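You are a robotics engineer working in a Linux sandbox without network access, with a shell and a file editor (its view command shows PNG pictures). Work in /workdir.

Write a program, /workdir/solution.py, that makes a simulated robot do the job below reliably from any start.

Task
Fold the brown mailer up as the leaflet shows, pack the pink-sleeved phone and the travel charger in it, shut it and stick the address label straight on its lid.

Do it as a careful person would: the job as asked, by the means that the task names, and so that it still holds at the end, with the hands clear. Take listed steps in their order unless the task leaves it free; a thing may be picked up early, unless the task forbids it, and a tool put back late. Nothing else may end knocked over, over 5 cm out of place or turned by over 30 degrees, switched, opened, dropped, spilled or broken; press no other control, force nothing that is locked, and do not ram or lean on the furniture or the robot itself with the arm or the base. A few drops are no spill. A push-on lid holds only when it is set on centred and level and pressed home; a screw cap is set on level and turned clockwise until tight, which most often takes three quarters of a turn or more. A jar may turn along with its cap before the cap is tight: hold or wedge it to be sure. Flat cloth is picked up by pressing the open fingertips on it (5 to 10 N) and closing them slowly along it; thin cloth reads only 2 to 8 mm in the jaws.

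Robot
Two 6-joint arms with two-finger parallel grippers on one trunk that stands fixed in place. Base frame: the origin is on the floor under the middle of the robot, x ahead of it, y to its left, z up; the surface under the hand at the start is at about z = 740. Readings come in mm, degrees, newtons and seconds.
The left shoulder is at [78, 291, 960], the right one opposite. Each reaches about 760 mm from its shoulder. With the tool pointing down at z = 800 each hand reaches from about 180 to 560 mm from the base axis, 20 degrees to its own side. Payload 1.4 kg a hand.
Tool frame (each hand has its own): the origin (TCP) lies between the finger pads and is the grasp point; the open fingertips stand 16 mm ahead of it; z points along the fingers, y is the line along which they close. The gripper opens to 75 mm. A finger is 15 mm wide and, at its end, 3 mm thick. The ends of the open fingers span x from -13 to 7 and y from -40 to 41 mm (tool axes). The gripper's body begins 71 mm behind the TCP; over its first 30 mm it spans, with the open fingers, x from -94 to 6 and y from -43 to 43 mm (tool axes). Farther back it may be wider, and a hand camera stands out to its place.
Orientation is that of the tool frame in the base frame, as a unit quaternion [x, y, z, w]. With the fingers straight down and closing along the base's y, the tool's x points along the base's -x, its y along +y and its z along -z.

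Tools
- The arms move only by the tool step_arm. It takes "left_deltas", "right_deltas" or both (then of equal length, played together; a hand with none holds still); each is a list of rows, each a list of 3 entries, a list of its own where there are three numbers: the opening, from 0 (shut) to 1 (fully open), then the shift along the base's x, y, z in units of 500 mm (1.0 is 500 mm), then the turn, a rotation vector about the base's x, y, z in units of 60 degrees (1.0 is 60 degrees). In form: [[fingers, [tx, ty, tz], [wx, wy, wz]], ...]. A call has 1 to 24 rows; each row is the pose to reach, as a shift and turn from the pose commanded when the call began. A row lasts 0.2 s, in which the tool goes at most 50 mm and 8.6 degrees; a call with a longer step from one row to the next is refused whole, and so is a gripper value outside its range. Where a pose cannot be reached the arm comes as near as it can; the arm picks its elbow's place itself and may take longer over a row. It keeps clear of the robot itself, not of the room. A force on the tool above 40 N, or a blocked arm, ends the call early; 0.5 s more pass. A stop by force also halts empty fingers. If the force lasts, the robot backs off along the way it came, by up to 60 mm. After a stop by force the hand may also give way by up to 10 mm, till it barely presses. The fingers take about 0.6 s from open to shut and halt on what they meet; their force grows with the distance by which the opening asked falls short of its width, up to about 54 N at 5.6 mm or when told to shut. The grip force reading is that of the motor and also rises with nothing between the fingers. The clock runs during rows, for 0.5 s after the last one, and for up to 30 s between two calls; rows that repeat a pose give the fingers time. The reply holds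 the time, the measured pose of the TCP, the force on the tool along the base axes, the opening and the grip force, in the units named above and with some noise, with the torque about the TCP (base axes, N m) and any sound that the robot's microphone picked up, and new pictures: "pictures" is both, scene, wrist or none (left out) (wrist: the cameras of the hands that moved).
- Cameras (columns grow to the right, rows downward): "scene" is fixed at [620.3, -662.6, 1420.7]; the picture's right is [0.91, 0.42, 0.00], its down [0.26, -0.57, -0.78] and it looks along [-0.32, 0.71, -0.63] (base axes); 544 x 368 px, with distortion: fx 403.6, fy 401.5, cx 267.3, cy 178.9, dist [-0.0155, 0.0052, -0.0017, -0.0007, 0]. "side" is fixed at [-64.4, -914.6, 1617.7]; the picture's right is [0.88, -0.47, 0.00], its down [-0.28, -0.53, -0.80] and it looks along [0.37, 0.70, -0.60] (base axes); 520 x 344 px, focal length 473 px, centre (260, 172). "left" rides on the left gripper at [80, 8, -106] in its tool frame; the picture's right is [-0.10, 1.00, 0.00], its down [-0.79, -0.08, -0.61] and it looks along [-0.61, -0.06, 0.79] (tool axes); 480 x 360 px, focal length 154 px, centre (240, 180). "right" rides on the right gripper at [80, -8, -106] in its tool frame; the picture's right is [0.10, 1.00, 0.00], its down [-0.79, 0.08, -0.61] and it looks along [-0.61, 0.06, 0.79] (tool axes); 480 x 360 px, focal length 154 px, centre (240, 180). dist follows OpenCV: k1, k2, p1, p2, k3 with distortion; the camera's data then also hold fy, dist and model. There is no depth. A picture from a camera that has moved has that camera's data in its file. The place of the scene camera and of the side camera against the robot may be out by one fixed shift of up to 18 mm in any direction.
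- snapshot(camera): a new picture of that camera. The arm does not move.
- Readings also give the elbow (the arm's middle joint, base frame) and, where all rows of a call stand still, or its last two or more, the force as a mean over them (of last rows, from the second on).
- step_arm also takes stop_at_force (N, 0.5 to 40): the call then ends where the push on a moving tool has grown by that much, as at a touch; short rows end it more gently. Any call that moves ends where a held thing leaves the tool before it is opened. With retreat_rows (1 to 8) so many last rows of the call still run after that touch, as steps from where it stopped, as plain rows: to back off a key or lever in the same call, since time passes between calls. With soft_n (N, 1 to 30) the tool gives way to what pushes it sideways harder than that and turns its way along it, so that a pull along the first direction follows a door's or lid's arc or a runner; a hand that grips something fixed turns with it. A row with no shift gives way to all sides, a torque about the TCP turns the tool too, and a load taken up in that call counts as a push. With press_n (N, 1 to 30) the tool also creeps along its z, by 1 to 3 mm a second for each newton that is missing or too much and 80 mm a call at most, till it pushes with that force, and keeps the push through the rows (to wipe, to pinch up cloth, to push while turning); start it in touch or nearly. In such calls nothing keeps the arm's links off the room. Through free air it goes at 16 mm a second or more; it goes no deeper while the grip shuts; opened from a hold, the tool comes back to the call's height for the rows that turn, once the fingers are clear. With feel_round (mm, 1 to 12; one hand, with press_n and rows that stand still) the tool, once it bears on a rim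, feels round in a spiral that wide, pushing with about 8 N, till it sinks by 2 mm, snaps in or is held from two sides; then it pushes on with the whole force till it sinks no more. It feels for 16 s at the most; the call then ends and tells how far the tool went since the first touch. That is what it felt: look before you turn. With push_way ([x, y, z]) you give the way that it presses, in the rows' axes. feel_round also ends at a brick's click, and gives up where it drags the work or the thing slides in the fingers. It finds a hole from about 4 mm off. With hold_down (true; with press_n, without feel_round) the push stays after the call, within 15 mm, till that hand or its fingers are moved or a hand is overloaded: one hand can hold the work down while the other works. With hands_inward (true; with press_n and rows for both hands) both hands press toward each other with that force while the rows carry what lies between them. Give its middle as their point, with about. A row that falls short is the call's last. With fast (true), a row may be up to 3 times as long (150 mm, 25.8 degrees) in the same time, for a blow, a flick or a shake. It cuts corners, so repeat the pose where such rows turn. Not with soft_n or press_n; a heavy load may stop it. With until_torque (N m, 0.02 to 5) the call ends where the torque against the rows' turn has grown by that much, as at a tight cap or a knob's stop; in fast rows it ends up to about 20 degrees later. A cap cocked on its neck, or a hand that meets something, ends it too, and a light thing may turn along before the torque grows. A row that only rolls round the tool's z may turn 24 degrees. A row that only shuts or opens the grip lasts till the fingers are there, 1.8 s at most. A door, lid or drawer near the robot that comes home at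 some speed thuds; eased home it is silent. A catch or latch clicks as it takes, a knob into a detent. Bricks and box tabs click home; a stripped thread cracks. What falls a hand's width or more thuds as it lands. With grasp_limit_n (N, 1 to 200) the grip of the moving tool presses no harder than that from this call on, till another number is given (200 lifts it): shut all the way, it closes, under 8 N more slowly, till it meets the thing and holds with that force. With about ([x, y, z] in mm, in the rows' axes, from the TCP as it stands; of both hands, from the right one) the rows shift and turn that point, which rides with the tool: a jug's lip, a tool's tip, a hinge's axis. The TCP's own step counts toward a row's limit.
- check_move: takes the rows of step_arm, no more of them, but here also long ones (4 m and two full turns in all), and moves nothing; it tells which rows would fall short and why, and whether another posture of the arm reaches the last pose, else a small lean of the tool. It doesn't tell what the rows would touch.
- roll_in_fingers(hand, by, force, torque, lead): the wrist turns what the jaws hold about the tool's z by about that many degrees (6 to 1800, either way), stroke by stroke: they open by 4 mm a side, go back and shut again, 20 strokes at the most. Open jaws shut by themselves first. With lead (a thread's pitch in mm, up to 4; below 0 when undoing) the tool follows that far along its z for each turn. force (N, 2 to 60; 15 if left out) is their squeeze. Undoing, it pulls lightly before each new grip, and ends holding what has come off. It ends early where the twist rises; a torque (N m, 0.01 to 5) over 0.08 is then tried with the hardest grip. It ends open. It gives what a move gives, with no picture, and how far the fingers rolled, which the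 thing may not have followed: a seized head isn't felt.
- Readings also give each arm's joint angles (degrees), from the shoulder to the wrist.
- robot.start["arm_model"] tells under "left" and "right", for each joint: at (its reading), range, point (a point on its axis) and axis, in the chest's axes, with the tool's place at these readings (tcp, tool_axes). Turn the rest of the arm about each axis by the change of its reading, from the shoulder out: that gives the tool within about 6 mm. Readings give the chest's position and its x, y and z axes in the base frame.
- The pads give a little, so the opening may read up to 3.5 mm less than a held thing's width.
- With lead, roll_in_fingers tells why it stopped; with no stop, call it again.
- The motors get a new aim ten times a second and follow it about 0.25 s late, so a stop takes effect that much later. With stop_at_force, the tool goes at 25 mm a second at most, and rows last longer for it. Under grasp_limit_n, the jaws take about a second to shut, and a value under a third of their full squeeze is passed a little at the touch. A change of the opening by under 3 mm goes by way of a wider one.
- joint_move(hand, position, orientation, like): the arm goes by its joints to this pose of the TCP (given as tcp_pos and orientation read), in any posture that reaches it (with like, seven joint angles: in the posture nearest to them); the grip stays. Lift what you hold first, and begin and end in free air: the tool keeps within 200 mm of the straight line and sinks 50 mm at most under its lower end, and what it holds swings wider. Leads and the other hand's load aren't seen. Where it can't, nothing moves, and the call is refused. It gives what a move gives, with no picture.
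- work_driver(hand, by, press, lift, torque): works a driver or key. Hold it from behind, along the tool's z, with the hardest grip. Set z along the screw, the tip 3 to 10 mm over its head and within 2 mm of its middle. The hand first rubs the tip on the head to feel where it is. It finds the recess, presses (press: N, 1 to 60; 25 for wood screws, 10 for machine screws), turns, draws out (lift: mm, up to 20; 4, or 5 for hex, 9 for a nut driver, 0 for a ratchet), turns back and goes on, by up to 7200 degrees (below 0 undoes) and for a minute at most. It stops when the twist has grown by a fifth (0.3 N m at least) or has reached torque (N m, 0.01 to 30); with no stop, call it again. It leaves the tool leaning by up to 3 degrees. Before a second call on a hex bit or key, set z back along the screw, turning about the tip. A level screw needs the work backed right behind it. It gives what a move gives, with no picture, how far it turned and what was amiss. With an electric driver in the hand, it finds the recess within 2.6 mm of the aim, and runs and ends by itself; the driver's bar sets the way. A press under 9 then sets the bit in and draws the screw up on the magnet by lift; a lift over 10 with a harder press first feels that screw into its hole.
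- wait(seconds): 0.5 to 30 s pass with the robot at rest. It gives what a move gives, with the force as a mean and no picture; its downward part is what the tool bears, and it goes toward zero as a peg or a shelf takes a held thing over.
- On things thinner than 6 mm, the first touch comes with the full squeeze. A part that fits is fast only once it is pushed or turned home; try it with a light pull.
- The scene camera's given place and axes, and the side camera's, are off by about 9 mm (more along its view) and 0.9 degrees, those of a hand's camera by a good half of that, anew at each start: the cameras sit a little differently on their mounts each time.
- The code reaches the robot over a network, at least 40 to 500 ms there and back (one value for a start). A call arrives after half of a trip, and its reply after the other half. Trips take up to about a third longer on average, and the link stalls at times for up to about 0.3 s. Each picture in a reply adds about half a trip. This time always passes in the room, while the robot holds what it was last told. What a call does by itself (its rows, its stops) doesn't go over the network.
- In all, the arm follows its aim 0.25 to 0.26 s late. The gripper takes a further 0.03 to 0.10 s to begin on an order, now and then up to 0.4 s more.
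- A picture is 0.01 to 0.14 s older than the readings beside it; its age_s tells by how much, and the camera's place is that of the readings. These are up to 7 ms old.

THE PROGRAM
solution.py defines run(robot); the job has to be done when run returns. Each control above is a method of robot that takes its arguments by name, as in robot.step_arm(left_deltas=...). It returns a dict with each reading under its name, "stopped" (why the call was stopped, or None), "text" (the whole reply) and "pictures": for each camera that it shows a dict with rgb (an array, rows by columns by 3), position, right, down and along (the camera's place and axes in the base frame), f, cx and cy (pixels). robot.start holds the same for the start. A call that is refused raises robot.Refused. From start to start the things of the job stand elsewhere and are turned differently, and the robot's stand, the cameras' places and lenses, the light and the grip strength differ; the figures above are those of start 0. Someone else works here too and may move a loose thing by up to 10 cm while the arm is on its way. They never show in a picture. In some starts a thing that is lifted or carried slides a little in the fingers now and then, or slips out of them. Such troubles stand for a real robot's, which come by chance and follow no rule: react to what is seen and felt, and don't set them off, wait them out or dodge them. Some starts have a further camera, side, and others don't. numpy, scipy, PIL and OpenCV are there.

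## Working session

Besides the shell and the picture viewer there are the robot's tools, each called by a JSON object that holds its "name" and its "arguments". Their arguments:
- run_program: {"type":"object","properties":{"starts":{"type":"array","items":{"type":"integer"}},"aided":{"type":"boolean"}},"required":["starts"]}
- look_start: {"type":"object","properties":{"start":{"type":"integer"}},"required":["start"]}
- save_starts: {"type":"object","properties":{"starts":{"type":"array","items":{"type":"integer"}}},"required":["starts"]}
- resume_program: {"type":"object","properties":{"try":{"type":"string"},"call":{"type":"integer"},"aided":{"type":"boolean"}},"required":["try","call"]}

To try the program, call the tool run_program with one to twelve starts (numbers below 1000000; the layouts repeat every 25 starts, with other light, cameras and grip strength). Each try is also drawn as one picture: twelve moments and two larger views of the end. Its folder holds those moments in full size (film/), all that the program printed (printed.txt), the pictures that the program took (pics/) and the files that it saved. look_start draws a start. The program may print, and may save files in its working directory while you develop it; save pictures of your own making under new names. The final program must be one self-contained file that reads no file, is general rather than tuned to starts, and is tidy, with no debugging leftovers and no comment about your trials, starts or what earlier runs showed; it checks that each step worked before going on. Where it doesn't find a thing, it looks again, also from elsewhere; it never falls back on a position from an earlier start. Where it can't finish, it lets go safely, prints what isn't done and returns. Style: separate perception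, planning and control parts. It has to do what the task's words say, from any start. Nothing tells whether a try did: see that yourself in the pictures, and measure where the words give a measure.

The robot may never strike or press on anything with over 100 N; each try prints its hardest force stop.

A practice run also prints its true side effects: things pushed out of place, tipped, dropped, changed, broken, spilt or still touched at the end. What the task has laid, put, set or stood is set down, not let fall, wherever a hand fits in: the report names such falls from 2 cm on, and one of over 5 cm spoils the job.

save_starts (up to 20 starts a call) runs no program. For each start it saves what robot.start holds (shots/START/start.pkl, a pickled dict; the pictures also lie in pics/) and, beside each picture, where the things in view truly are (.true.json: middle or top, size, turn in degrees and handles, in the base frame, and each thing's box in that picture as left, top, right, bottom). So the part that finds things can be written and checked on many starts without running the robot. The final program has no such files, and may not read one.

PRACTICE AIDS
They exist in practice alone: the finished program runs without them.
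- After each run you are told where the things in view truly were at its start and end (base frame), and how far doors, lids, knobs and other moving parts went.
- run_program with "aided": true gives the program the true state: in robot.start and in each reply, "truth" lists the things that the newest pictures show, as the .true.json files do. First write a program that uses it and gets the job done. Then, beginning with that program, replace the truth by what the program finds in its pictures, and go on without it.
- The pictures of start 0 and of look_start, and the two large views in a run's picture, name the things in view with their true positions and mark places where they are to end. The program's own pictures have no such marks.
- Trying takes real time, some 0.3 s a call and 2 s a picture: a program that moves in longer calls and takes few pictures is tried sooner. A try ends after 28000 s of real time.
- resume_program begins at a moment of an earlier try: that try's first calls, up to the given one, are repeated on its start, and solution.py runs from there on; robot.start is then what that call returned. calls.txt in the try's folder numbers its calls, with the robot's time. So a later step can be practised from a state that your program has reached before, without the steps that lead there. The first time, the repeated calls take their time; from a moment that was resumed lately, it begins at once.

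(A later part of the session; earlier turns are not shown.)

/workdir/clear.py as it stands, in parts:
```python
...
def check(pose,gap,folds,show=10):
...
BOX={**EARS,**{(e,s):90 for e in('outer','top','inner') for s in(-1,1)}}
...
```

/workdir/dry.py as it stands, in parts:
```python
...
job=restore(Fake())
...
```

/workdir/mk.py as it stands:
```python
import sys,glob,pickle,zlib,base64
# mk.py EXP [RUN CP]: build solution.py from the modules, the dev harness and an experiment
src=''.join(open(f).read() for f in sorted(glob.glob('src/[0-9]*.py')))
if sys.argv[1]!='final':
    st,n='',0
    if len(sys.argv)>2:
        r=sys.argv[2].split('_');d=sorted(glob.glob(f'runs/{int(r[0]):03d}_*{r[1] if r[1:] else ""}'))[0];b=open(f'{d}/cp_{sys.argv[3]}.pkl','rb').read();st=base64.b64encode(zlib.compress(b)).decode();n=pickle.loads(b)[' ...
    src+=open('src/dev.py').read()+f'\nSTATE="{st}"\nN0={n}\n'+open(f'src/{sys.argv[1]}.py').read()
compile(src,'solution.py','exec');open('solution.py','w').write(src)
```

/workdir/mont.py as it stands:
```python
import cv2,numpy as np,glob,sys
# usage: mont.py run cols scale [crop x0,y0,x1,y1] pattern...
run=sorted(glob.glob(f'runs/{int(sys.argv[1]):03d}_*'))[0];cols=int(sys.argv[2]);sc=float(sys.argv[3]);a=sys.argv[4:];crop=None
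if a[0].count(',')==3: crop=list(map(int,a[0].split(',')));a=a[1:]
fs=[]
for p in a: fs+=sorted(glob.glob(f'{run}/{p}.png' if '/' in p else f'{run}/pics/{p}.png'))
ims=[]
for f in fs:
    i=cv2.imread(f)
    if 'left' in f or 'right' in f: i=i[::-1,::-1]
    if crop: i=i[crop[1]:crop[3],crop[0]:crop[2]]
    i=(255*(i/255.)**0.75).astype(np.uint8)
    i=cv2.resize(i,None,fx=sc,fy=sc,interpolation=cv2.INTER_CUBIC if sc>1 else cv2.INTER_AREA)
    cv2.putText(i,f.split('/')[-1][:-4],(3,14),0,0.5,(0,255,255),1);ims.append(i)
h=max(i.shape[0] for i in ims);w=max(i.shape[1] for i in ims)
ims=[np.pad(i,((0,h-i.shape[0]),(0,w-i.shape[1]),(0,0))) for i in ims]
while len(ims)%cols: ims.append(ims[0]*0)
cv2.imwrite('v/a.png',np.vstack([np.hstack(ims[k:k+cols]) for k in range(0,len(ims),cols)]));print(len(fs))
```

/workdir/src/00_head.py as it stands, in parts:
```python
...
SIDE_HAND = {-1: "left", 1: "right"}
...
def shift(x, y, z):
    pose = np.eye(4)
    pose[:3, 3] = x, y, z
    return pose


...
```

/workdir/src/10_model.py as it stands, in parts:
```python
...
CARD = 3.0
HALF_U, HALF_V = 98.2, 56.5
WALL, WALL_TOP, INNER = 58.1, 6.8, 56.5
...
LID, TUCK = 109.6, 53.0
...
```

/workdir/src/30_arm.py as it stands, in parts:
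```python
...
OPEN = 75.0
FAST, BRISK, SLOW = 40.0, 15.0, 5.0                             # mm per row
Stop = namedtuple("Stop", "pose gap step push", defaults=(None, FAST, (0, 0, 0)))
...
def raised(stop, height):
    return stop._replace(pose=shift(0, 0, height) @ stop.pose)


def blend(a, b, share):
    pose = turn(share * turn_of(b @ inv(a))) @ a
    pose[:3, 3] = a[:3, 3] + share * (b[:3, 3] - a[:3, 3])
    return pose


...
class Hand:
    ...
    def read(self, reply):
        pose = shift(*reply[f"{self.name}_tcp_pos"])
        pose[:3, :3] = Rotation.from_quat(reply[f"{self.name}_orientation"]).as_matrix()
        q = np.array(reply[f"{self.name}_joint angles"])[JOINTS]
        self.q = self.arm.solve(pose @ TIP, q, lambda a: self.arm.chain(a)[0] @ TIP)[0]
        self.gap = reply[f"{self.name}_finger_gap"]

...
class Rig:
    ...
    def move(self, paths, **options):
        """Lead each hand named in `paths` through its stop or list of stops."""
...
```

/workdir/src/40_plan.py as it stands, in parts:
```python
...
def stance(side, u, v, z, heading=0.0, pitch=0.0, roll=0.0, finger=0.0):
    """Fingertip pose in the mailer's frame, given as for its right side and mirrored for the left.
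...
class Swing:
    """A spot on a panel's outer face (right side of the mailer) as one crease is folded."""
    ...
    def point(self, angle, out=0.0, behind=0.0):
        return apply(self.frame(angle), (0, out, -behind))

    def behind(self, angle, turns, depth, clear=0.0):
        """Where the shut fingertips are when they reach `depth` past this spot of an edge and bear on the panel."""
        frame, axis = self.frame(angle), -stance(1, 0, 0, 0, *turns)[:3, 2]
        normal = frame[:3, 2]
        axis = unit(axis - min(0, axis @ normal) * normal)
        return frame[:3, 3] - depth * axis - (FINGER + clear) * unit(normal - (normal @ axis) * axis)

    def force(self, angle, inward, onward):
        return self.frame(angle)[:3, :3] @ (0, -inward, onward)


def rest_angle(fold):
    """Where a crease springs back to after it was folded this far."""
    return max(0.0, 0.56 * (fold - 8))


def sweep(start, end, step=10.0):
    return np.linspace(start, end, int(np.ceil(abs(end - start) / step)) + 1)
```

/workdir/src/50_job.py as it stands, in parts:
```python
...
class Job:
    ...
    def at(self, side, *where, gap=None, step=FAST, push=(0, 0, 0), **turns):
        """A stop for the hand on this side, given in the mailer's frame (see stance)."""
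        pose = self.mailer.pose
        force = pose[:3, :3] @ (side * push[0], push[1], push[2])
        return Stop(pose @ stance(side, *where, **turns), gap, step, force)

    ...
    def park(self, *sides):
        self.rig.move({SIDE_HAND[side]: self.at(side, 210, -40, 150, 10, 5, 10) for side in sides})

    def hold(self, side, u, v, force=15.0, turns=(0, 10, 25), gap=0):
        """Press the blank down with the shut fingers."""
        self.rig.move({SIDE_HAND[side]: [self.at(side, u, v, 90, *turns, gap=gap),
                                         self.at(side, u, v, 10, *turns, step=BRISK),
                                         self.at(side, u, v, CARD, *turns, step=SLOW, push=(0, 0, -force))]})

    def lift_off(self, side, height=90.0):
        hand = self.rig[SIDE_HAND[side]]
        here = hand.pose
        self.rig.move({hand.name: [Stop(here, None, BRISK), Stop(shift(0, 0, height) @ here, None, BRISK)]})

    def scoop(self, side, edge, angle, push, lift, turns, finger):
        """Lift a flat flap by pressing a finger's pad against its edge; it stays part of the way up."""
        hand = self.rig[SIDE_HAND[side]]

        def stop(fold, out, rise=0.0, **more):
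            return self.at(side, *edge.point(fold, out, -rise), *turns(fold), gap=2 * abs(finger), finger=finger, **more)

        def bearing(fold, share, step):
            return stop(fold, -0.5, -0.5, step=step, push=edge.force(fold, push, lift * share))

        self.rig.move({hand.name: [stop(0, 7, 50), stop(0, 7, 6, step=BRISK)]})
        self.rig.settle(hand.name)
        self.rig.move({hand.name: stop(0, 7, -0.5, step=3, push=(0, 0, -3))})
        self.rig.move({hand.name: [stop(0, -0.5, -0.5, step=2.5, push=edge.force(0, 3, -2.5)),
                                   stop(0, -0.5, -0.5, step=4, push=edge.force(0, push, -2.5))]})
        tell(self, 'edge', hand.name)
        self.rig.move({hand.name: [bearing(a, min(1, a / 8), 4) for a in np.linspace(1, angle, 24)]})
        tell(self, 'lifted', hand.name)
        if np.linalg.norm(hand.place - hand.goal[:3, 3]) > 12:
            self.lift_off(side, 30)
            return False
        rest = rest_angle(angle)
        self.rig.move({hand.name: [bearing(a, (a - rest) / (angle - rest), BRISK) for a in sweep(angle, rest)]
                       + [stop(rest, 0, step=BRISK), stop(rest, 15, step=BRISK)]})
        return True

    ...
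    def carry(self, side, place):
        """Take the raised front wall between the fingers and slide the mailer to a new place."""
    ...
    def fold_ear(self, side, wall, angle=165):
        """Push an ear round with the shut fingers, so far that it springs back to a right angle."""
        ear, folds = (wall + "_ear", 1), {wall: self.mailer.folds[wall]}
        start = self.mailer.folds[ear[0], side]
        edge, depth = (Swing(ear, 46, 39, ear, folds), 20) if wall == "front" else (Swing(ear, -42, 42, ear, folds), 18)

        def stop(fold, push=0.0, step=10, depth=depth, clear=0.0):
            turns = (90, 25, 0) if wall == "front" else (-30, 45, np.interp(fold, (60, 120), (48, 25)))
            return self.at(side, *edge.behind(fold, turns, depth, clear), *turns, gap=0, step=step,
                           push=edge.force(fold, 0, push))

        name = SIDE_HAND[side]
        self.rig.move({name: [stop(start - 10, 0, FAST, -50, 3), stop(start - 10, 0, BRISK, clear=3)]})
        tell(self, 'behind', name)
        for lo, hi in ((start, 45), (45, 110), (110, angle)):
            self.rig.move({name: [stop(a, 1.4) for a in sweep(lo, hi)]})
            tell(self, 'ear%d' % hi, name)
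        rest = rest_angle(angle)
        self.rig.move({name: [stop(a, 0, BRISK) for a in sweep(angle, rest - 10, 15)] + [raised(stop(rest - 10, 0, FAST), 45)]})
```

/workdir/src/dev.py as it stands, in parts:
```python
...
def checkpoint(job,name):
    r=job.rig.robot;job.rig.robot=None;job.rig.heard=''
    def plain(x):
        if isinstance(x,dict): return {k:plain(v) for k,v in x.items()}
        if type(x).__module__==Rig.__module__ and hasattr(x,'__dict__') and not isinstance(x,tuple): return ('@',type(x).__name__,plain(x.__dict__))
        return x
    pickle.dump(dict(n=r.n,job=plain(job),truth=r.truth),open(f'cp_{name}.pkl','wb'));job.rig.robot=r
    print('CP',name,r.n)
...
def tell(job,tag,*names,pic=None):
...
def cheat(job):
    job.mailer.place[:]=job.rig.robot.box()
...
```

{"name": "resume_program", "arguments": {"try": "046_start2", "call": 132, "aided": true}}

```text
start 2: the program ran to its end; ended at 377 s after 32 calls; force stops 0; side effects: none; picture: runs/047_start2/film.png
truly, at the start (base frame, mm): brown mailer middle [395.0, -31.0, 741.0], turned -90.0 degrees; pink-sleeved phone middle [289.0, 353.0, 748.0], turned 93.0 degrees; brown mailer inside top [399.0, -31.0, 743.0], turned -90.0 degrees; travel charger middle [466.0, 368.0, 749.0], turned -29.0 degrees; address label middle [326.0, -352.0, 815.0], turned -87.0 degrees; brown mailer front wall middle [310.0, -31.0, 741.0], turned to 0.0 degrees (shut 90.0, open 0.0); brown mailer right front ear middle [311.0, -151.0, 741.0], turned to -0.0 degrees (shut 90.0, open 0.0); brown mailer right outer wall middle [396.0, -159.0, 741.0], turned to -0.0 degrees (shut 90.0, open 0.0); brown mailer right wall top middle [396.0, -191.0, 741.0], turned to 0.0 degrees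 (shut 90.0, open 0.0); brown mailer left front ear middle [311.0, 88.0, 741.0], turned to -0.0 degrees (shut 90.0, open 0.0); brown mailer right inner wall middle [396.0, -223.0, 741.0], turned to 0.0 degrees (shut 90.0, open 0.0); brown mailer back wall middle [481.0, -31.0, 741.0], turned to -0.0 degrees (shut 90.0, open 0.0); brown mailer left inner wall middle [395.0, 161.0, 741.0], turned to 0.0 degrees (shut 90.0, open 0.0); brown mailer right back ear middle [480.0, -151.0, 741.0], turned to 0.0 degrees (shut 90.0, open 0.0); brown mailer left wall top middle [395.0, 129.0, 741.0], turned to 0.0 degrees (shut 90.0, open 0.0); brown mailer left outer wall middle [395.0, 96.0, 741.0], turned to -0.0 degrees (shut 90.0, open 0.0)
truly, at the end (base frame, mm): brown mailer middle [369.0, -35.0, 742.0], turned -90.0 degrees; pink-sleeved phone middle [289.0, 353.0, 748.0], turned 93.0 degrees; brown mailer inside top [373.0, -35.0, 743.0], turned -90.0 degrees; travel charger middle [466.0, 368.0, 749.0], turned -29.0 degrees; address label middle [326.0, -353.0, 815.0], turned -87.0 degrees; brown mailer left back ear middle [411.0, 64.0, 776.0], turned to 79.8 degrees (shut 90.0, open 0.0); brown mailer left front ear middle [310.0, 85.0, 769.0], turned to 0.7 degrees (shut 90.0, open 0.0); brown mailer left lid wing middle [463.0, 73.0, 849.0], turned to -0.4 degrees (shut 90.0, open 0.0); brown mailer left wall top middle [369.0, 125.0, 742.0], turned to 1.1 degrees (shut 90.0, open 0.0); brown mailer left outer wall middle [369.0, 92.0, 741.0], turned to -0.0 degrees (shut 90.0, open 0.0); brown mailer left inner wall middle [369.0, 156.0, 743.0], turned to 0.9 degrees (shut 90.0, open 0.0); brown mailer right front ear middle [311.0, -155.0, 769.0], turned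 to 2.6 degrees (shut 90.0, open 0.0); brown mailer right inner wall middle [369.0, -227.0, 742.0], turned to 0.4 degrees (shut 90.0, open 0.0); label feeder middle [369.0, -350.0, 777.0], turned -87.0 degrees; brown mailer lid middle [463.0, -35.0, 848.0], turned to -0.2 degrees (shut 90.0, open 0.0); brown mailer front wall middle [310.0, -35.0, 770.0], turned to 85.2 degrees (shut 90.0, open 0.0)
truly, parts that move: brown mailer front wall turns from 90 (shut) to 0 (open) degrees: 0 at the start, 0 to 117.5 on the way, 85.2 at the end; brown mailer right front ear turns from 90 (shut) to 0 (open) degrees: -0 at the start, -18 to 11.8 on the way, 2.6 at the end; brown mailer right outer wall turns from 90 (shut) to 0 (open) degrees: -0 at the start, -2 to 1.9 on the way, 0 at the end; brown mailer right wall top turns from 90 (shut) to 0 (open) degrees: 0 at the start, 0 to 1.6 on the way, 1 at the end; brown mailer left front ear turns from 90 (shut) to 0 (open) degrees: -0 at the start, -10.1 to 11.9 on the way, 0.7 at the end; brown mailer right inner wall turns from 90 (shut) to 0 (open) degrees: 0 at the start, 0 to 0.5 on the way, 0.4 at the end; brown mailer back wall turns from 90 (shut) to 0 (open) degrees: -0 at the start, -0 to 146.4 on the way, 70.8 at the end; brown mailer left inner wall turns from 90 (shut) to 0 (open) degrees: 0 at the start, 0 to 1 on the way, 0.9 at the end
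behind l[-121.5 -84.6 27.3] e[-0.8 -2.7 -1.5] F[-0.1 0.1 1.1] g0 | 364,-34,741 -90 t0 fw=85 rfe=-18 lfe=-10 rbe=-9
ear45 l[-121.5 -50. 29.3] e[-0.4 -9.5 -1.1] F[1.1 2.3 -0.3] g0 | 364,-34,742 -90 t0 lfe=12 lbe=-3
ear110 l[-100.1 -51. 25.8] e[-14. -32. -5.2] F[2.9 3.2 -2.1] g0 | 364,-34,743 -90 t1 fw=118 lfe=8 lwt=2 low=-3
ear165 l[-55.5 -58.1 26.5] e[-4.5 -16.6 -4. ] F[0.3 0.4 0.5] g0 | 364,-34,741 -90 t0 fw=103 lfe=0 bw=85 low=0
rest l[-104.2 -27.6 78.6] e[3.4 -2.1 3. ] F[-0.3 0.6 -1.3] g0 | 366,-34,742 -91 t0 rfe=-18 rbe=-9 lbe=-3
behind l[-129.7 88.6 39. ] e[0.5 -0.7 -0. ] F[-0.8 -1.6 1.1] g0 | 366,-35,742 -91 t0 
ear45 l[-121.6 45.7 38.1] e[0.1 -2. 0.4] F[1.9 0.6 -0.7] g0 | lbe=42
ear110 l[-89.1 35.3 38.8] e[1.5 3.7 3.7] F[1.6 0.5 -0.7] g0 | 366,-35,741 -91 t0 bw=87 lbe=110
ear165 l[-62.6 48.4 31.2] e[-2.1 4.5 3.7] F[0.7 0.5 -0.3] g0 | 367,-35,741 -91 t0 bw=70 lbe=153
rest l[-104.6 35.5 84.5] e[1. 0.3 2.4] F[0.5 1.2 -1. ] g0 | 367,-35,742 -91 t0 rfe=-18 rbe=-9 lbe=80
CP e-1 148
behind r[118.8 -88.1 27.1] e[1.3 -1.7 -1.6] F[0.2 -0.1 0.9] g0 | 367,-35,741 -91 t0 fw=85
ear45 r[121.5 -50.1 29.3] e[0.4 -9.6 -1. ] F[-1. 2.2 -0.4] g0 | 367,-35,742 -91 t0 fw=105 rfe=12
ear110 r[99.9 -51.8 25.3] e[13.8 -32.8 -5.6] F[-2.8 2.7 -1.3] g0 | fw=116 rfe=7 row=-2 rwt=2
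ear165 r[54.9 -57.4 26.6] e[ 4. -15.9 -3.9] F[-0.1 0.2 0.5] g0 | 367,-35,741 -91 t0 fw=104 rfe=2 row=0
rest r[104.4 -25.9 76.8] e[-3.2 -0.4 1.1] F[0.6 0.2 -0.5] g0 | 369,-35,742 -90 t0 rfe=3 rbe=-9 lbe=80
behind r[128.4 94.5 38.7] e[1.5 0.8 -0.6] F[-1. 1.3 -1.4] g0 | 369,-35,741 -90 t0 
ear45 r[127.5 55.5 45. ] e[5.8 7.8 7.4] F[-3.1 -0.5 -2.2] g0 | rbe=24
ear110 r[92.1 37.7 40.2] e[1.6 6.1 5.1] F[-1.9 -0.1 -1. ] g0 | bw=90 rbe=106
ear165 r[63.5 49.1 30.7] e[2.9 5.3 3.3] F[-1.2 0.9 -0.4] g0 | bw=71 rbe=156
rest r[105.2 37.3 83.8] e[-0.5 2.2 1.7] F[-0.1 0.2 -0.4] g0 | rfe=3 rbe=81 lbe=80
CP e1 164
calls 164 real 80
```

```bash
cd /workdir
python3 - <<'E'
s=open('src/50_job.py').read()
s=s.replace("turns = (90, 25, 0) if wall","turns = (90, np.interp(fold, (60, 120), (25, 33)), 0) if wall")
s=s.replace('''ear, folds = (wall + "_ear", 1), {wall: self.mailer.folds[wall]}''','''ear, folds = (wall + "_ear", 1), {wall: 89}''')
s+='''
    def clamp(self, side, wall, force=8.0):
        """Hold the front wall, or the back wall with the lid above it, upright and press the mailer down."""
        name = SIDE_HAND[side]
        grip, lean, gap = ((Swing("front", -72, WALL - 11, wall), 38, 34) if wall == "front"
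                           else (Swing("tuck", 45, TUCK - 12, wall), 20, OPEN))

        def stop(fold, rise, gap, step, push=0.0):
            return raised(self.at(side, *grip.point(fold, 0, -CARD / 2), 90, lean, 0, gap=gap, step=step,
                                  push=(0, 0, -push)), rise)

        fold = self.mailer.folds[wall]
        self.rig.move({name: [stop(fold, 45, gap, FAST), stop(fold, 0, gap, BRISK)]})
        self.rig.move({name: [stop(89, 0, 12, SLOW)] + [stop(89, 0, 0, SLOW)] * 2})
        self.rig.move({name: stop(89, 0, 0, SLOW, force)})
        tell(self, 'clamped', name)

    def let_go(self, side, gap=50):
        hand = self.rig[SIDE_HAND[side]]
        here = Stop(hand.pose, None, BRISK)
        self.rig.move({hand.name: [here] + [here._replace(gap=gap)] * 3 + [raised(here, 40)]})
'''
open('src/50_job.py','w').write(s)
E
cat > src/x15.py <<'E'
def experiment(job,r):
    G=job.rig;job.mailer.folds.update({'front':85,'back':85,('front_ear',1):-18,('front_ear',-1):-10,('back_ear',1):-10,('back_ear',-1):-3})
    for w,s in (('front',-1),('front',1),('back',1),('back',-1)):
        h=SIDE_HAND[s]
        job.clamp(-s,w);job.fold_ear(s,w,168);tell(job,'rest',h,pic=h)
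        job.park(s);job.let_go(-s,34 if w=='front' else 70);G.move({SIDE_HAND[-s]:job.at(-s,210,-60,260,50,5,10)}) if w=='back' else 0;job.park(-s);cheat(job)
    tell(job,'rest',h,pic='left right');checkpoint(job,'ears')
E
python3 mk.py x15 46 back && python3 dry.py
```

```text
resume 046_start2 132
['<module>:24', 'experiment:997', 'clamp:925', 'dmove:14', 'rows:576'] the left hand cannot reach [440.  11. 994.] [array([ 19.3,  10.6, 109.6,  53.4,  83.5,   8.3]), array([  5.4,   8.6, 112.1,  55.4,  79.4,  -4.1])]
```

```bash
cd /workdir && python3 - <<'E'
s=open('src/50_job.py').read()
s=s.replace('Swing("tuck", 45, TUCK - 12, wall), 20, OPEN','Swing("tuck", 68, TUCK - 14, wall), 52, OPEN')
s=s.replace("[stop(fold, 45, gap, FAST), stop(fold, 0, gap, BRISK)]})\n        self.rig.move({name: [stop(89","[backed(stop(fold, 10, gap, FAST), 40), stop(fold, 0, gap, BRISK)]})\n        self.rig.move({name: [stop(89")
s=s.replace("* 3 + [raised(here, 40)]","* 3 + [backed(here, 40)]")
open('src/50_job.py','w').write(s)
s=open('src/30_arm.py').read()
s=s.replace("""def blend(a, b""",'''def backed(stop, distance):
    """The stop moved back along the fingers."""
    return stop._replace(pose=stop.pose @ shift(0, 0, -distance))


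def blend(a, b''')
open('src/30_arm.py','w').write(s)
s=open('src/x15.py').read()
s=s.replace("G.move({SIDE_HAND[-s]:job.at(-s,210,-60,260,50,5,10)}) if w=='back' else 0;","")
s=s.replace("        job.clamp(","        if w=='back': G.move({SIDE_HAND[-s]:job.at(-s,190,30,220,70,40,0)})\n        job.clamp(").replace("job.park(-s)","G.move({SIDE_HAND[-s]:job.at(-s,190,30,220,70,40,0)}) if w=='back' else 0;job.park(-s)")
open('src/x15.py','w').write(s)
E
python3 mk.py x15 46 back && python3 dry.py
```

```text
resume 046_start2 132
dry ok
```

{"name": "resume_program", "arguments": {"try": "046_start2", "call": 132, "aided": true}}

```text
start 2: the program ran to its end; ended at 424 s after 54 calls; force stops 0; side effects: none; picture: runs/048_start2/film.png
truly, at the start (base frame, mm): brown mailer middle [395.0, -31.0, 741.0], turned -90.0 degrees; pink-sleeved phone middle [289.0, 353.0, 748.0], turned 93.0 degrees; brown mailer inside top [399.0, -31.0, 743.0], turned -90.0 degrees; travel charger middle [466.0, 368.0, 749.0], turned -29.0 degrees; address label middle [326.0, -352.0, 815.0], turned -87.0 degrees; brown mailer front wall middle [310.0, -31.0, 741.0], turned to 0.0 degrees (shut 90.0, open 0.0); brown mailer right front ear middle [311.0, -151.0, 741.0], turned to -0.0 degrees (shut 90.0, open 0.0); brown mailer right outer wall middle [396.0, -159.0, 741.0], turned to -0.0 degrees (shut 90.0, open 0.0); brown mailer right wall top middle [396.0, -191.0, 741.0], turned to 0.0 degrees (shut 90.0, open 0.0); brown mailer left front ear middle [311.0, 88.0, 741.0], turned to -0.0 degrees (shut 90.0, open 0.0); brown mailer right inner wall middle [396.0, -223.0, 741.0], turned to 0.0 degrees (shut 90.0, open 0.0); brown mailer back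 wall middle [481.0, -31.0, 741.0], turned to -0.0 degrees (shut 90.0, open 0.0); brown mailer left inner wall middle [395.0, 161.0, 741.0], turned to 0.0 degrees (shut 90.0, open 0.0); brown mailer right back ear middle [480.0, -151.0, 741.0], turned to 0.0 degrees (shut 90.0, open 0.0); brown mailer left wall top middle [395.0, 129.0, 741.0], turned to 0.0 degrees (shut 90.0, open 0.0); brown mailer left outer wall middle [395.0, 96.0, 741.0], turned to -0.0 degrees (shut 90.0, open 0.0)
truly, at the end (base frame, mm): brown mailer middle [364.0, -33.0, 741.0], turned -88.0 degrees; pink-sleeved phone middle [289.0, 353.0, 748.0], turned 93.0 degrees; brown mailer inside top [368.0, -33.0, 743.0], turned -88.0 degrees; travel charger middle [466.0, 368.0, 749.0], turned -29.0 degrees; address label middle [326.0, -352.0, 815.0], turned -87.0 degrees; brown mailer left lid wing middle [424.0, 78.0, 855.0], turned to -0.4 degrees (shut 90.0, open 0.0); brown mailer right lid wing middle [432.0, -139.0, 855.0], turned to 0.6 degrees (shut 90.0, open 0.0); label feeder middle [369.0, -350.0, 777.0], turned -87.0 degrees; brown mailer right inner wall middle [371.0, -224.0, 742.0], turned to -0.0 degrees (shut 90.0, open 0.0); brown mailer left inner wall middle [357.0, 159.0, 743.0], turned to 0.9 degrees (shut 90.0, open 0.0); brown mailer right wall top middle [370.0, -193.0, 742.0], turned to 1.1 degrees (shut 90.0, open 0.0); brown mailer left wall top middle [358.0, 127.0, 742.0], turned to 1.1 degrees (shut 90.0, open 0.0); brown mailer left front ear middle [327.0, 62.0, 771.0], turned to 88.2 degrees (shut 90.0, open 0.0); brown mailer right front ear middle [334.0, -129.0, 771.0], turned to 90.9 degrees (shut 90.0, open 0.0); brown mailer right outer wall middle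 [369.0, -160.0, 742.0], turned to 0.1 degrees (shut 90.0, open 0.0); brown mailer left outer wall middle [359.0, 95.0, 742.0], turned to 0.1 degrees (shut 90.0, open 0.0)
truly, parts that move: brown mailer front wall turns from 90 (shut) to 0 (open) degrees: 0 at the start, 0 to 90.9 on the way, 85.5 at the end; brown mailer right front ear turns from 90 (shut) to 0 (open) degrees: -0 at the start, -17.8 to 172 on the way, 90.9 at the end; brown mailer right outer wall turns from 90 (shut) to 0 (open) degrees: -0 at the start, -0 to 0.1 on the way, 0.1 at the end; brown mailer right wall top turns from 90 (shut) to 0 (open) degrees: 0 at the start, 0 to 1.3 on the way, 1.1 at the end; brown mailer left front ear turns from 90 (shut) to 0 (open) degrees: -0 at the start, -10 to 172 on the way, 88.2 at the end; brown mailer right inner wall turns from 90 (shut) to 0 (open) degrees: 0 at the start, 0 to 0 on the way, -0 at the end; brown mailer back wall turns from 90 (shut) to 0 (open) degrees: -0 at the start, -0 to 88.5 on the way, 85.7 at the end; brown mailer left inner wall turns from 90 (shut) to 0 (open) degrees: 0 at the start, 0 to 1 on the way, 0.9 at the end
clamped r[73.1 -57.6 45.5] e[1.1 -0.3 -3.1] F[0.6 -0.3 -6.5] g2 | 363,-34,741 -89 t0 fw=90 rfe=-18 bw=83 rbe=-9
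behind l[-121.5 -80.5 30. ] e[-1. -1.8 -0. ] F[0.5 0.4 -0.7] g0 | lfe=-10 lbe=-3
ear45 l[-120.7 -55.8 30.1] e[ 1. -18. 1.2] F[1. 3.7 -2.5] g0 | 364,-34,741 -90 t0 lfe=50
ear110 l[-82.2 -19.1 29.1] e[3.2 -4.2 0.5] F[0.6 -0.1 0.8] g0 | 364,-35,741 -90 t0 lfe=123
ear168 l[-50.5 -44.4 29.1] e[-3.2 -3.1 -1.8] F[0.4 -1.3 0.2] g0 | 364,-34,742 -90 t0 lfe=172
rest l[-108.8 -18.1 73. ] e[-2. 3.7 -0.2] F[0.6 -0.4 0.3] g0 | 361,-33,742 -89 t0 fw=90 rfe=-18 lfe=88 rbe=-9 lbe=-3
clamped l[-70.5 -55.2 49.2] e[1.5 2.2 0.6] F[-0.1 -0.1 -7.4] g2 | 363,-33,742 -89 t0 
behind r[119.5 -84.6 27.8] e[2.1 -1.4 -2.5] F[0.3 -0.4 2.2] g0 | 
ear45 r[118.9 -53.7 31. ] e[-2.8 -15.8 2.1] F[-0.7 3.1 -2.5] g0 | 364,-32,741 -88 t0 rfe=42
ear110 r[84.4 -19. 27.5] e[-0.9 -4.2 -1.1] F[-0.9 -0.1 -0. ] g0 | 365,-32,742 -88 t0 rfe=122
ear168 r[52.7 -41.3 29.9] e[5.4 0. -1. ] F[-1.3 -1.7 -0.7] g0 | 364,-32,742 -89 t0 rfe=172
rest r[107.3 -20.1 74.9] e[0.5 1.7 1.7] F[-0.4 0. -1.4] g0 | fw=90 rfe=91 lfe=88 rbe=-9 lbe=-3
clamped l[-68.2 60.4 207.9] e[-0.2 0.3 -0.3] F[-0.2 -0.3 -7.6] g2 | 364,-32,742 -88 t0 
behind r[126. 90.5 39.6] e[-0.6 -0.3 -1. ] F[1.5 -2.7 1.7] g0 | bw=88
ear45 r[121. 47.7 42.6] e[-0.6 2.9 6.7] F[-2.3 0.7 -2.6] g0 | fw=86 rbe=42
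ear110 r[90.9 34.2 36.8] e[0.6 5.7 4.6] F[-1.5 -0.6 -0.2] g0 | rbe=109
ear168 r[64.2 45.3 26.4] e[6.1 1.8 0.4] F[-0.9 0.5 0.6] g0 | bw=86 rbe=172 lid=4
rest r[104.9 34.4 81.2] e[-0.1 2.6 1.8] F[-0.6 1.4 -0.5] g0 | 364,-32,741 -88 t0 fw=86 rfe=91 bw=86 rbe=90 lid=4
clamped r[67.9 60.3 208.5] e[-0.1 0.2 0.3] F[0.2 -0.3 -7.9] g2 | 364,-33,742 -88 t0 bw=88 lid=1
behind l[-130.1 85.5 39.9] e[-0.3 -0.8 -0.3] F[0.6 1. -0.7] g0 | 
ear45 l[-120.6 44. 39.6] e[1. -0.7 3.7] F[2.3 0.9 -1.5] g0 | lbe=45
ear110 l[-89.1 32.8 35.7] e[1.2 4.3 3.5] F[1. -0.8 0.2] g0 | lbe=112
ear168 l[-64. 44.7 26.9] e[-5.9 1.2 0.8] F[1.4 1.9 -0.6] g0 | lbe=172 lid=3
rest l[-103.3 33.6 80.4] e[1.7 1.8 1. ] F[-1.1 -1.8 1.9] g0 | fw=86 lfe=88 bw=87 rbe=90 lbe=90 lid=3
rest l[-209.7 -39.4 149.5] e[1.3 0.6 -0.5] F[-0.3 0. 0.2] g0 | 364,-33,741 -88 t0 rfe=91 lfe=88
CP ears 186
calls 186 real 148
```

```bash
cd /workdir && cat >> src/40_plan.py <<'E'


def side_folds(total):
    """The three creases of the right side wall once its inner panel has turned by `total` in all."""
    return {(name, 1): float(np.clip(total - 90 * k, 0, 90)) for k, name in enumerate(("outer", "top", "inner"))}
E
cat >> src/50_job.py <<'E'

    def roll_side(self, side):
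        """Raise a side flap, roll its inner panel over the ears and squeeze till its tabs are in the slots."""
        name, pitch = SIDE_HAND[side], 32
        edge = Swing(("inner", 1), 5, INNER, ("outer", 1))
        any(self.scoop(side, edge, 45, 6, 1.3, lambda a: (0, 5, 8), 22) for _ in range(3))
        turns = (0, pitch, 32)

        def under(fold, push=0.0, step=10, depth=16, clear=0.0):
            return self.at(side, *edge.behind(fold, turns, depth, clear), *turns, gap=0, step=step,
                           push=edge.force(fold, push * np.interp(fold, (20, 70), (0.8, 0)), push))

        def over(total, gap, roll, push, inward=0.0):
            spot = Swing(("inner", 1), 5, 42, ("outer", 1), side_folds(total))
            return self.at(side, *spot.point(90, 0, 1), 0, pitch, roll, gap=gap, finger=-gap / 2 - 1.5, step=8,
                           push=spot.force(90, 0, push) - (inward, 0, 0))

        def astride(gap, roll, push=(0, 0, 0), step=6):
            return self.at(side, HALF_U + 2, -2, 29, 0, pitch, roll, gap=gap, finger=gap / 2, step=step, push=push)

        rest = rest_angle(45)
        self.rig.move({name: [raised(under(rest - 3, 0, FAST, -5, 12), 5), under(rest - 3, 0, BRISK, clear=10), under(rest - 3)]})
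        tell(self, 'under', name)
        self.rig.move({name: [under(a, 1.3 * min(1, (a - rest) / 12)) for a in sweep(rest, 86, 8)]})
        tell(self, 'up', name, pic=name)
        self.rig.move({name: [over(t, gap, roll, 2.8, 0.8) for t, gap, roll in ((95, 0, 32), (110, 0, 28), (125, 12, 25), (135, 40, 25), (145, 62, 25))]})
        tell(self, 'over', name, pic=name)
        self.rig.move({name: [over(t, 62, 27, 3, 0.8) for t in (160, 175, 188)]})
        tell(self, 'level', name, pic=name)
        self.rig.move({name: [astride(55, 24, (-1, 0, -2.5)), astride(47, 12, (-1, 0, -2)), astride(39, 0, (-1, 0, -1.5))]})
        tell(self, 'astride', name, pic=name)
        self.rig.move({name: [astride(gap, 0, step=3) for gap in (34, 29, 24, 20, 16, 12)]})
        tell(self, 'near', name, pic=name)
        self.rig.move({name: [astride(6, 0)] * 3})
        tell(self, 'squeezed', name, pic=name)
        self.rig.move({name: [astride(24, 0)] * 3 + [raised(astride(24, 0, step=BRISK), 55)]})
E
cat > src/x16.py <<'E'
def experiment(job,r):
    G=job.rig;job.mailer.folds.update({'front':86,'back':86})
    job.carry(1,(385,-31,-90));cheat(job)
    job.hold(1,40,0,25,(90,30,0));checkpoint(job,'h')
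    job.roll_side(-1);tell(job,'rest','left',pic='left');job.park(-1);job.lift_off(1);cheat(job);checkpoint(job,'l')
E
python3 mk.py x16 48 ears && python3 dry.py; cat > /tmp/a.py <<'E'
exec(open('clear.py').read())
print(Swing(('inner',1),5,INNER,('outer',1)).point(0))
print(check(stance(1,40,0,3,90,30,0),0,BOX,20))
print(check(stance(1,100,-2,29,0,32,0,finger=20),40,{**BOX,('inner',1):45},20))
print(check(stance(1,100,-2,29,0,32,24,finger=27),55,{**BOX,('inner',1):10},20))
E
python3 /tmp/a.py
```

```text
resume 048_start2 186
dry ok
[219.6  -5.    0. ]
tip+1/base:0 tip-1/base:0 f+1/base:7 f-1/base:7 body/inner+1:9 f+1/inner+1:9 f-1/inner+1:9 body/top+1:10 f+1/top+1:10 f-1/top+1:10 body/lid:12 body/wing+1:12 body/back:13 body/back_ear+1:14 body/front_ear+1:14 f-1/back_ear+1:15 f+1/front_ear+1:15 body/outer+1:15 body/front:15 f+1/outer+1:15 f-1/outer+1:15
tip+1/inner+1:0 f-1/outer+1:0 tip-1/outer+1:0 f-1/top+1:2 f+1/inner+1:4 f-1/front_ear+1:4 tip-1/front_ear+1:4 tip-1/back_ear+1:4 f-1/back_ear+1:5 f+1/lid:5 f-1/wing+1:5 f-1/inner+1:8 body/lid:8 body/wing+1:8 f-1/lid:14 tip-1/top+1:15 tip-1/inner+1:16 body/tuck:18
f+1/inner+1:0 tip+1/inner+1:0 f-1/wing+1:1 tip-1/outer+1:1 body/wing+1:3 tip-1/front_ear+1:4 tip-1/back_ear+1:4 f-1/outer+1:5 f-1/front_ear+1:8 f-1/back_ear+1:9 f-1/top+1:10 body/lid:14 f+1/lid:14 f-1/inner+1:16 tip-1/top+1:16 body/tuck:18 f+1/wing+1:18 tip-1/inner+1:20
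```

```bash
cd /workdir && sed -i 's/name, pitch = SIDE_HAND\[side\], 32/name, pitch = SIDE_HAND[side], 34/; s/Swing(("inner", 1), 5, /Swing(("inner", 1), 11, /; s/HALF_U + 2, -2, 29/HALF_U + 2, -11, 29/' src/50_job.py && sed -i 's/job.hold(1,40,0,25,(90,30,0))/job.hold(1,40,0,25,(90,27,0))/' src/x16.py && python3 mk.py x16 48 ears && python3 dry.py
```

```text
resume 048_start2 186
dry ok
```

{"name": "resume_program", "arguments": {"try": "048_start2", "call": 186, "aided": true}}

```text
start 2: the program ran to its end; ended at 550 s after 52 calls; force stops 0; side effects: post box left front ear is still touched; post box left inner is still touched; picture: runs/049_start2/film.png
truly, at the start (base frame, mm): brown mailer middle [395.0, -31.0, 741.0], turned -90.0 degrees; pink-sleeved phone middle [289.0, 353.0, 748.0], turned 93.0 degrees; brown mailer inside top [399.0, -31.0, 743.0], turned -90.0 degrees; travel charger middle [466.0, 368.0, 749.0], turned -29.0 degrees; address label middle [326.0, -352.0, 815.0], turned -87.0 degrees; brown mailer front wall middle [310.0, -31.0, 741.0], turned to 0.0 degrees (shut 90.0, open 0.0); brown mailer right front ear middle [311.0, -151.0, 741.0], turned to -0.0 degrees (shut 90.0, open 0.0); brown mailer right outer wall middle [396.0, -159.0, 741.0], turned to -0.0 degrees (shut 90.0, open 0.0); brown mailer right wall top middle [396.0, -191.0, 741.0], turned to 0.0 degrees (shut 90.0, open 0.0); brown mailer left front ear middle [311.0, 88.0, 741.0], turned to -0.0 degrees (shut 90.0, open 0.0); brown mailer right inner wall middle [396.0, -223.0, 741.0], turned to 0.0 degrees (shut 90.0, open 0.0); brown mailer back wall middle [481.0, -31.0, 741.0], turned to -0.0 degrees (shut 90.0, open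 0.0); brown mailer left inner wall middle [395.0, 161.0, 741.0], turned to 0.0 degrees (shut 90.0, open 0.0); brown mailer right back ear middle [480.0, -151.0, 741.0], turned to 0.0 degrees (shut 90.0, open 0.0); brown mailer left wall top middle [395.0, 129.0, 741.0], turned to 0.0 degrees (shut 90.0, open 0.0); brown mailer left outer wall middle [395.0, 96.0, 741.0], turned to -0.0 degrees (shut 90.0, open 0.0)
truly, at the end (base frame, mm): brown mailer middle [355.0, 93.0, 806.0], turned -104.0 degrees; pink-sleeved phone middle [289.0, 353.0, 748.0], turned 93.0 degrees; brown mailer inside top [359.0, 91.0, 806.0], turned -104.0 degrees; travel charger middle [466.0, 368.0, 749.0], turned -29.0 degrees; address label middle [326.0, -352.0, 815.0], turned -87.0 degrees; brown mailer left front ear middle [340.0, 173.0, 882.0], turned to 85.1 degrees (shut 90.0, open 0.0); brown mailer left wall top middle [388.0, 167.0, 901.0], turned to -0.0 degrees (shut 90.0, open 0.0); brown mailer left outer wall middle [382.0, 175.0, 870.0], turned to 79.1 degrees (shut 90.0, open 0.0); brown mailer right lid wing middle [435.0, -63.0, 842.0], turned to 0.5 degrees (shut 90.0, open 0.0); brown mailer left inner wall middle [395.0, 163.0, 932.0], turned to -6.9 degrees (shut 90.0, open 0.0); brown mailer right back ear middle [378.0, -20.0, 788.0], turned to 70.7 degrees (shut 90.0, open 0.0); brown mailer left back ear middle [421.0, 158.0, 862.0], turned to 89.8 degrees (shut 90.0, open 0.0); brown mailer right front ear middle [297.0, -1.0, 811.0], turned to 87.8 degrees (shut 90.0, open 0.0); brown mailer lid middle [459.0, 35.0, 881.0], turned to -0.1 degrees (shut 90.0, open 0.0); brown mailer right outer wall middle [327.0, -24.0, 764.0], turned to 12.8 degrees (shut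 90.0, open 0.0); brown mailer front wall middle [295.0, 92.0, 845.0], turned to 70.1 degrees (shut 90.0, open 0.0)
truly, parts that move: brown mailer front wall turns from 90 (shut) to 0 (open) degrees: 0 at the start, 0 to 90.9 on the way, 70.1 at the end; brown mailer right front ear turns from 90 (shut) to 0 (open) degrees: -0 at the start, -17.8 to 172 on the way, 87.8 at the end; brown mailer right outer wall turns from 90 (shut) to 0 (open) degrees: -0 at the start, -0 to 30 on the way, 12.8 at the end; brown mailer right wall top turns from 90 (shut) to 0 (open) degrees: 0 at the start, 0 to 1.3 on the way, 0.5 at the end; brown mailer left front ear turns from 90 (shut) to 0 (open) degrees: -0 at the start, -10 to 172 on the way, 85.1 at the end; brown mailer right inner wall turns from 90 (shut) to 0 (open) degrees: 0 at the start, 0 to 0 on the way, -0 at the end; brown mailer back wall turns from 90 (shut) to 0 (open) degrees: -0 at the start, -0 to 88.1 on the way, 74.9 at the end; brown mailer left inner wall turns from 90 (shut) to 0 (open) degrees: 0 at the start, -9.4 to 12.3 on the way, -6.9 at the end
pinch r[45.8 -61.3 45.5] e[0.8 -1.6 -2. ] F[0.2 -0.1 1.3] g2 | 361,-36,742 -88 t0 fw=90 rfe=88 lfe=88 bw=85 rbe=91
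  #191 step_arm the right forearm leant on something, up to 7 N
CP h 192
edge l[-196.6 -12.8 2.8] e[0.8 -1.5 0.3] F[6. 0.4 -2.6] g44 | 380,-32,741 -90 t0 fw=86 bw=78 lbe=90
lifted l[-149. -9.3 87.8] e[14.3 1.9 -0.9] F[2.4 0.1 -1.7] g44 | liw=12 lwt=30 low=29
edge l[-194.6 -12.3 3.3] e[2.7 -1. 0.7] F[5.7 0.3 -2.7] g45 | liw=-2 lwt=9 low=1
lifted l[-139.9 -7.4 87.1] e[23.5 3.8 -1.6] F[0.4 -0.3 0.2] g44 | liw=8 lwt=26 low=38
edge l[-194.2 -12.4 3.4] e[3.1 -1.1 0.9] F[5.6 0.4 -2.9] g45 | liw=-2 lwt=10 low=1
lifted l[-141.9 -7.9 88.7] e[21.4 3.4 0. ] F[1.1 -0.1 -0.7] g44 | liw=7 lwt=24 low=39
under l[-207.5 -2.7 23.3] e[1. 1.8 0.2] F[-1.2 -1. 2. ] g0 | liw=0 lwt=12 low=14
up l[-108.2 -1.4 110.1] e[3. 1. 1.3] F[-0.2 -1. 1.4] g0 | fw=86 rfe=88 lfe=88 bw=78 liw=6 rbe=91 lwt=23 low=72 lbe=90
over l[-86.6 -14. 71.6] e[ 2.5 -10.7 -6.7] F[0.3 -0.2 0.4] g62 | fw=86 rfe=88 lfe=90 bw=78 liw=1 rbe=91 lwt=15 low=76 lbe=90
level l[-79.4 -16.4 56.3] e[-1. -13.7 12.3] F[ 9.6 9.5 -18.3] g62 | fw=85 rfe=88 lfe=97 bw=78 liw=-9 rbe=91 lwt=-2 low=91 lbe=92
astride l[-92.1 -24.5 24.9] e[-11.4 -13.5 -4.1] F[2. 2.6 -5. ] g40 | 380,-33,741 -90 t0 fw=85 rfe=88 lfe=107 bw=78 liw=6 rbe=91 lwt=24 low=92 lbe=96
near l[-113.3 -22.8 33.7] e[-19.1 -11.8 4.7] F[ 3. 5.9 -10.4] g34 | fw=85 rfe=88 lfe=90 bw=78 liw=-4 rbe=91 lwt=17 low=90 lbe=90
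squeezed l[-113.2 -22.7 33.5] e[-16. -11.7 4.5] F[ 2.7 5.9 -10.2] g34 | fw=85 rfe=88 lfe=90 bw=78 liw=-4 rbe=91 lwt=16 low=90 lbe=90
rest l[-103.1 -26.1 61.4] e[-14.9 -15.1 -22.6] F[0.8 -0.8 3.6] g34 | 380,-34,756 -89 t8 fw=84 rfe=88 row=9 lfe=90 bw=78 liw=-4 rbe=91 lwt=6 low=90 lbe=90
CP l 238
calls 238 real 129
```

```bash
cd /workdir && ls runs/049_start2/pics | grep png | tr '\n' ' '; python3 mont.py 49 3 1.4 100,60,400,330 '*_left'
```

```text
232_right.png 274_left.png 276_left.png 278_left.png 280_left.png 282_left.png 284_left.png 286_left.png 7
```

View /workdir/v/a.png

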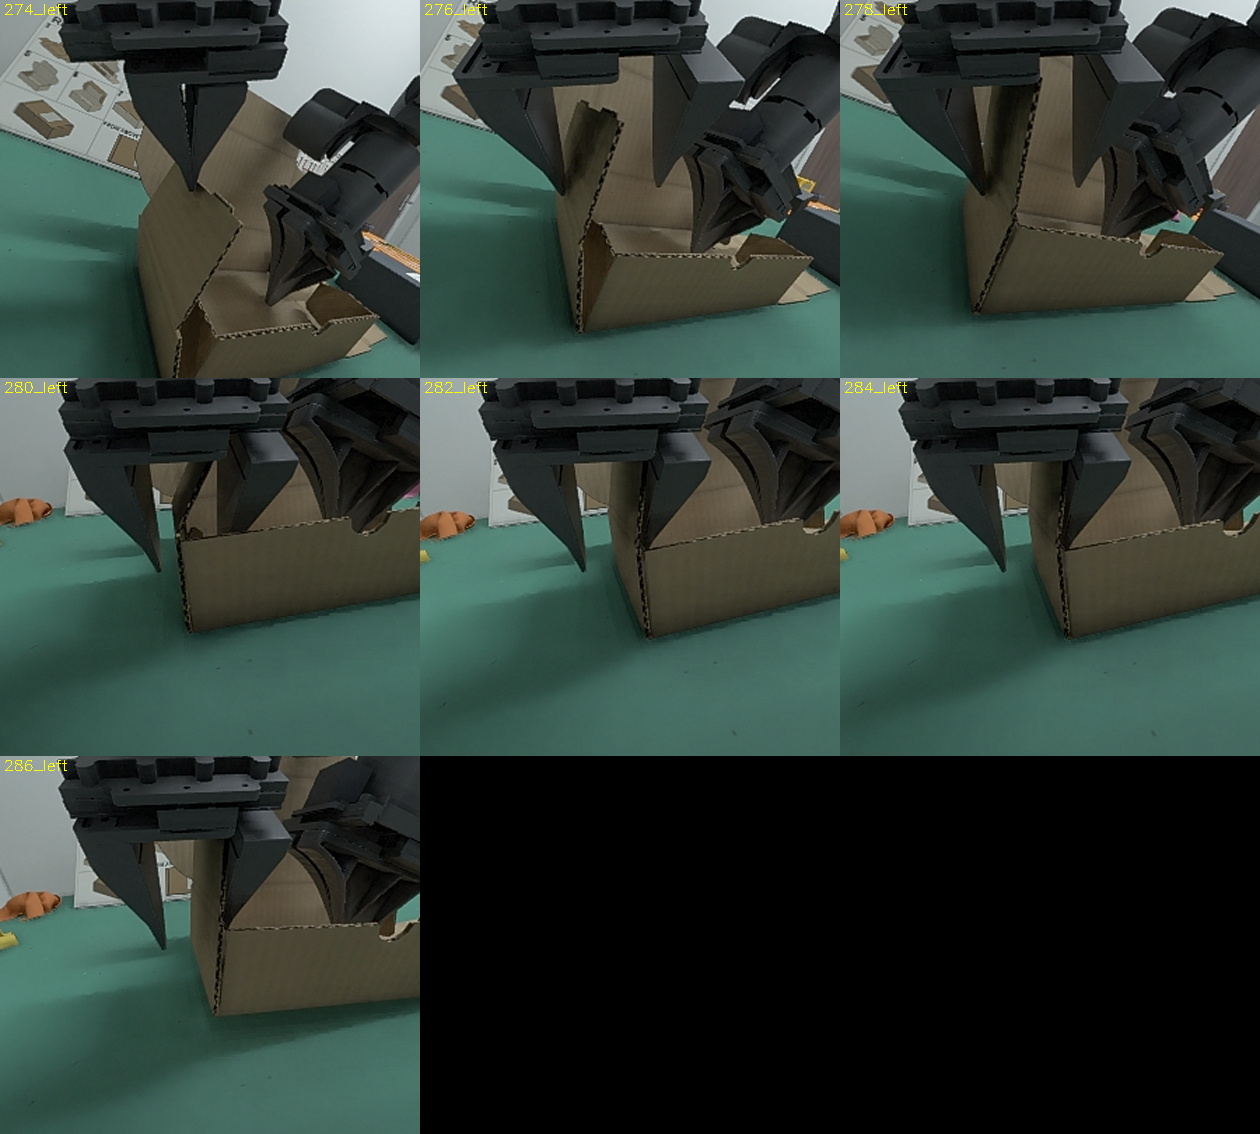

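```bash
cd /workdir
python3 - <<'E'
s=open('src/50_job.py').read()
i=s.index('    def roll_side')
s=s[:i]+'''    def roll_side(self, side):
        """Raise a side flap, roll its inner panel over the ears and squeeze till its tabs are in the slots."""
        name, pitch, roll = SIDE_HAND[side], 34, 30
        edge = Swing(("inner", 1), 11, INNER, ("outer", 1))
        any(self.scoop(side, edge, 42, 4, 1.3, lambda a: (0, 5, 8), 22) for _ in range(3))
        turns = (0, pitch, roll)

        def under(fold, push=0.0, step=10, depth=None, clear=0.0):
            gap, depth = np.interp(fold, (25, 80), (0, 50)), depth or np.interp(fold, (20, 80), (24, 32))
            return self.at(side, *edge.behind(fold, turns, depth, clear), *turns, gap=gap, finger=-gap / 2, step=step,
                           push=edge.force(fold, push * np.interp(fold, (20, 70), (0.8, 0)), push))

        def over(total, push, inward=0.0):
            spot = Swing(("inner", 1), 11, 32, ("outer", 1), side_folds(total))
            return self.at(side, *spot.point(90, 0, 1), *turns, gap=50, finger=-26.5, step=8,
                           push=spot.force(90, 0, push) - (inward, 0, 0))

        def astride(gap, roll, push=(0, 0, 0), step=6):
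            return self.at(side, HALF_U + 2, -11, 33, 0, pitch, roll, gap=gap, finger=gap / 2, step=step, push=push)

        rest = rest_angle(42)
        self.rig.move({name: [raised(under(rest - 3, 0, FAST, -5, 12), 5), under(rest - 3, 0, BRISK, clear=8), under(rest - 3)]})
        tell(self, 'under', name)
        self.rig.move({name: [under(a, 1.3 * min(1, (a - rest) / 12)) for a in sweep(rest, 84, 8)]})
        tell(self, 'up', name)
        self.rig.move({name: [over(t, 3.2, 0.5) for t in (95, 110, 125)]})
        tell(self, 'over', name)
        self.rig.move({name: [over(t, 3.2, 0.8) for t in (140, 155, 170, 185)]})
        tell(self, 'level', name, pic=name)
        self.rig.move({name: [astride(48, 28, (-1, 0, -3)), astride(40, 16, (-1, 0, -2.5)), astride(31, 0, (-1, 0, -1.5))]})
        tell(self, 'astride', name, pic=name)
        self.rig.move({name: [astride(gap, 0) for gap in (27, 23, 19, 16, 13)]})
        tell(self, 'near', name)
        self.rig.move({name: [astride(6, 0)] * 3})
        tell(self, 'squeezed', name, pic=name)
        self.rig.move({name: [astride(24, 0)] * 3 + [raised(astride(24, 0, step=BRISK), 55)]})
'''
s=s.replace("hand.goal[:3, 3]) > 12:","hand.goal[:3, 3]) > 20:")
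open('src/50_job.py','w').write(s)
E
sed -i 's/job.hold(1,40,0,25,(90,27,0))/job.hold(1,40,-25,25,(90,27,-8))/' src/x16.py && python3 mk.py x16 48 ears && python3 dry.py
```

```text
resume 048_start2 186
dry ok
```

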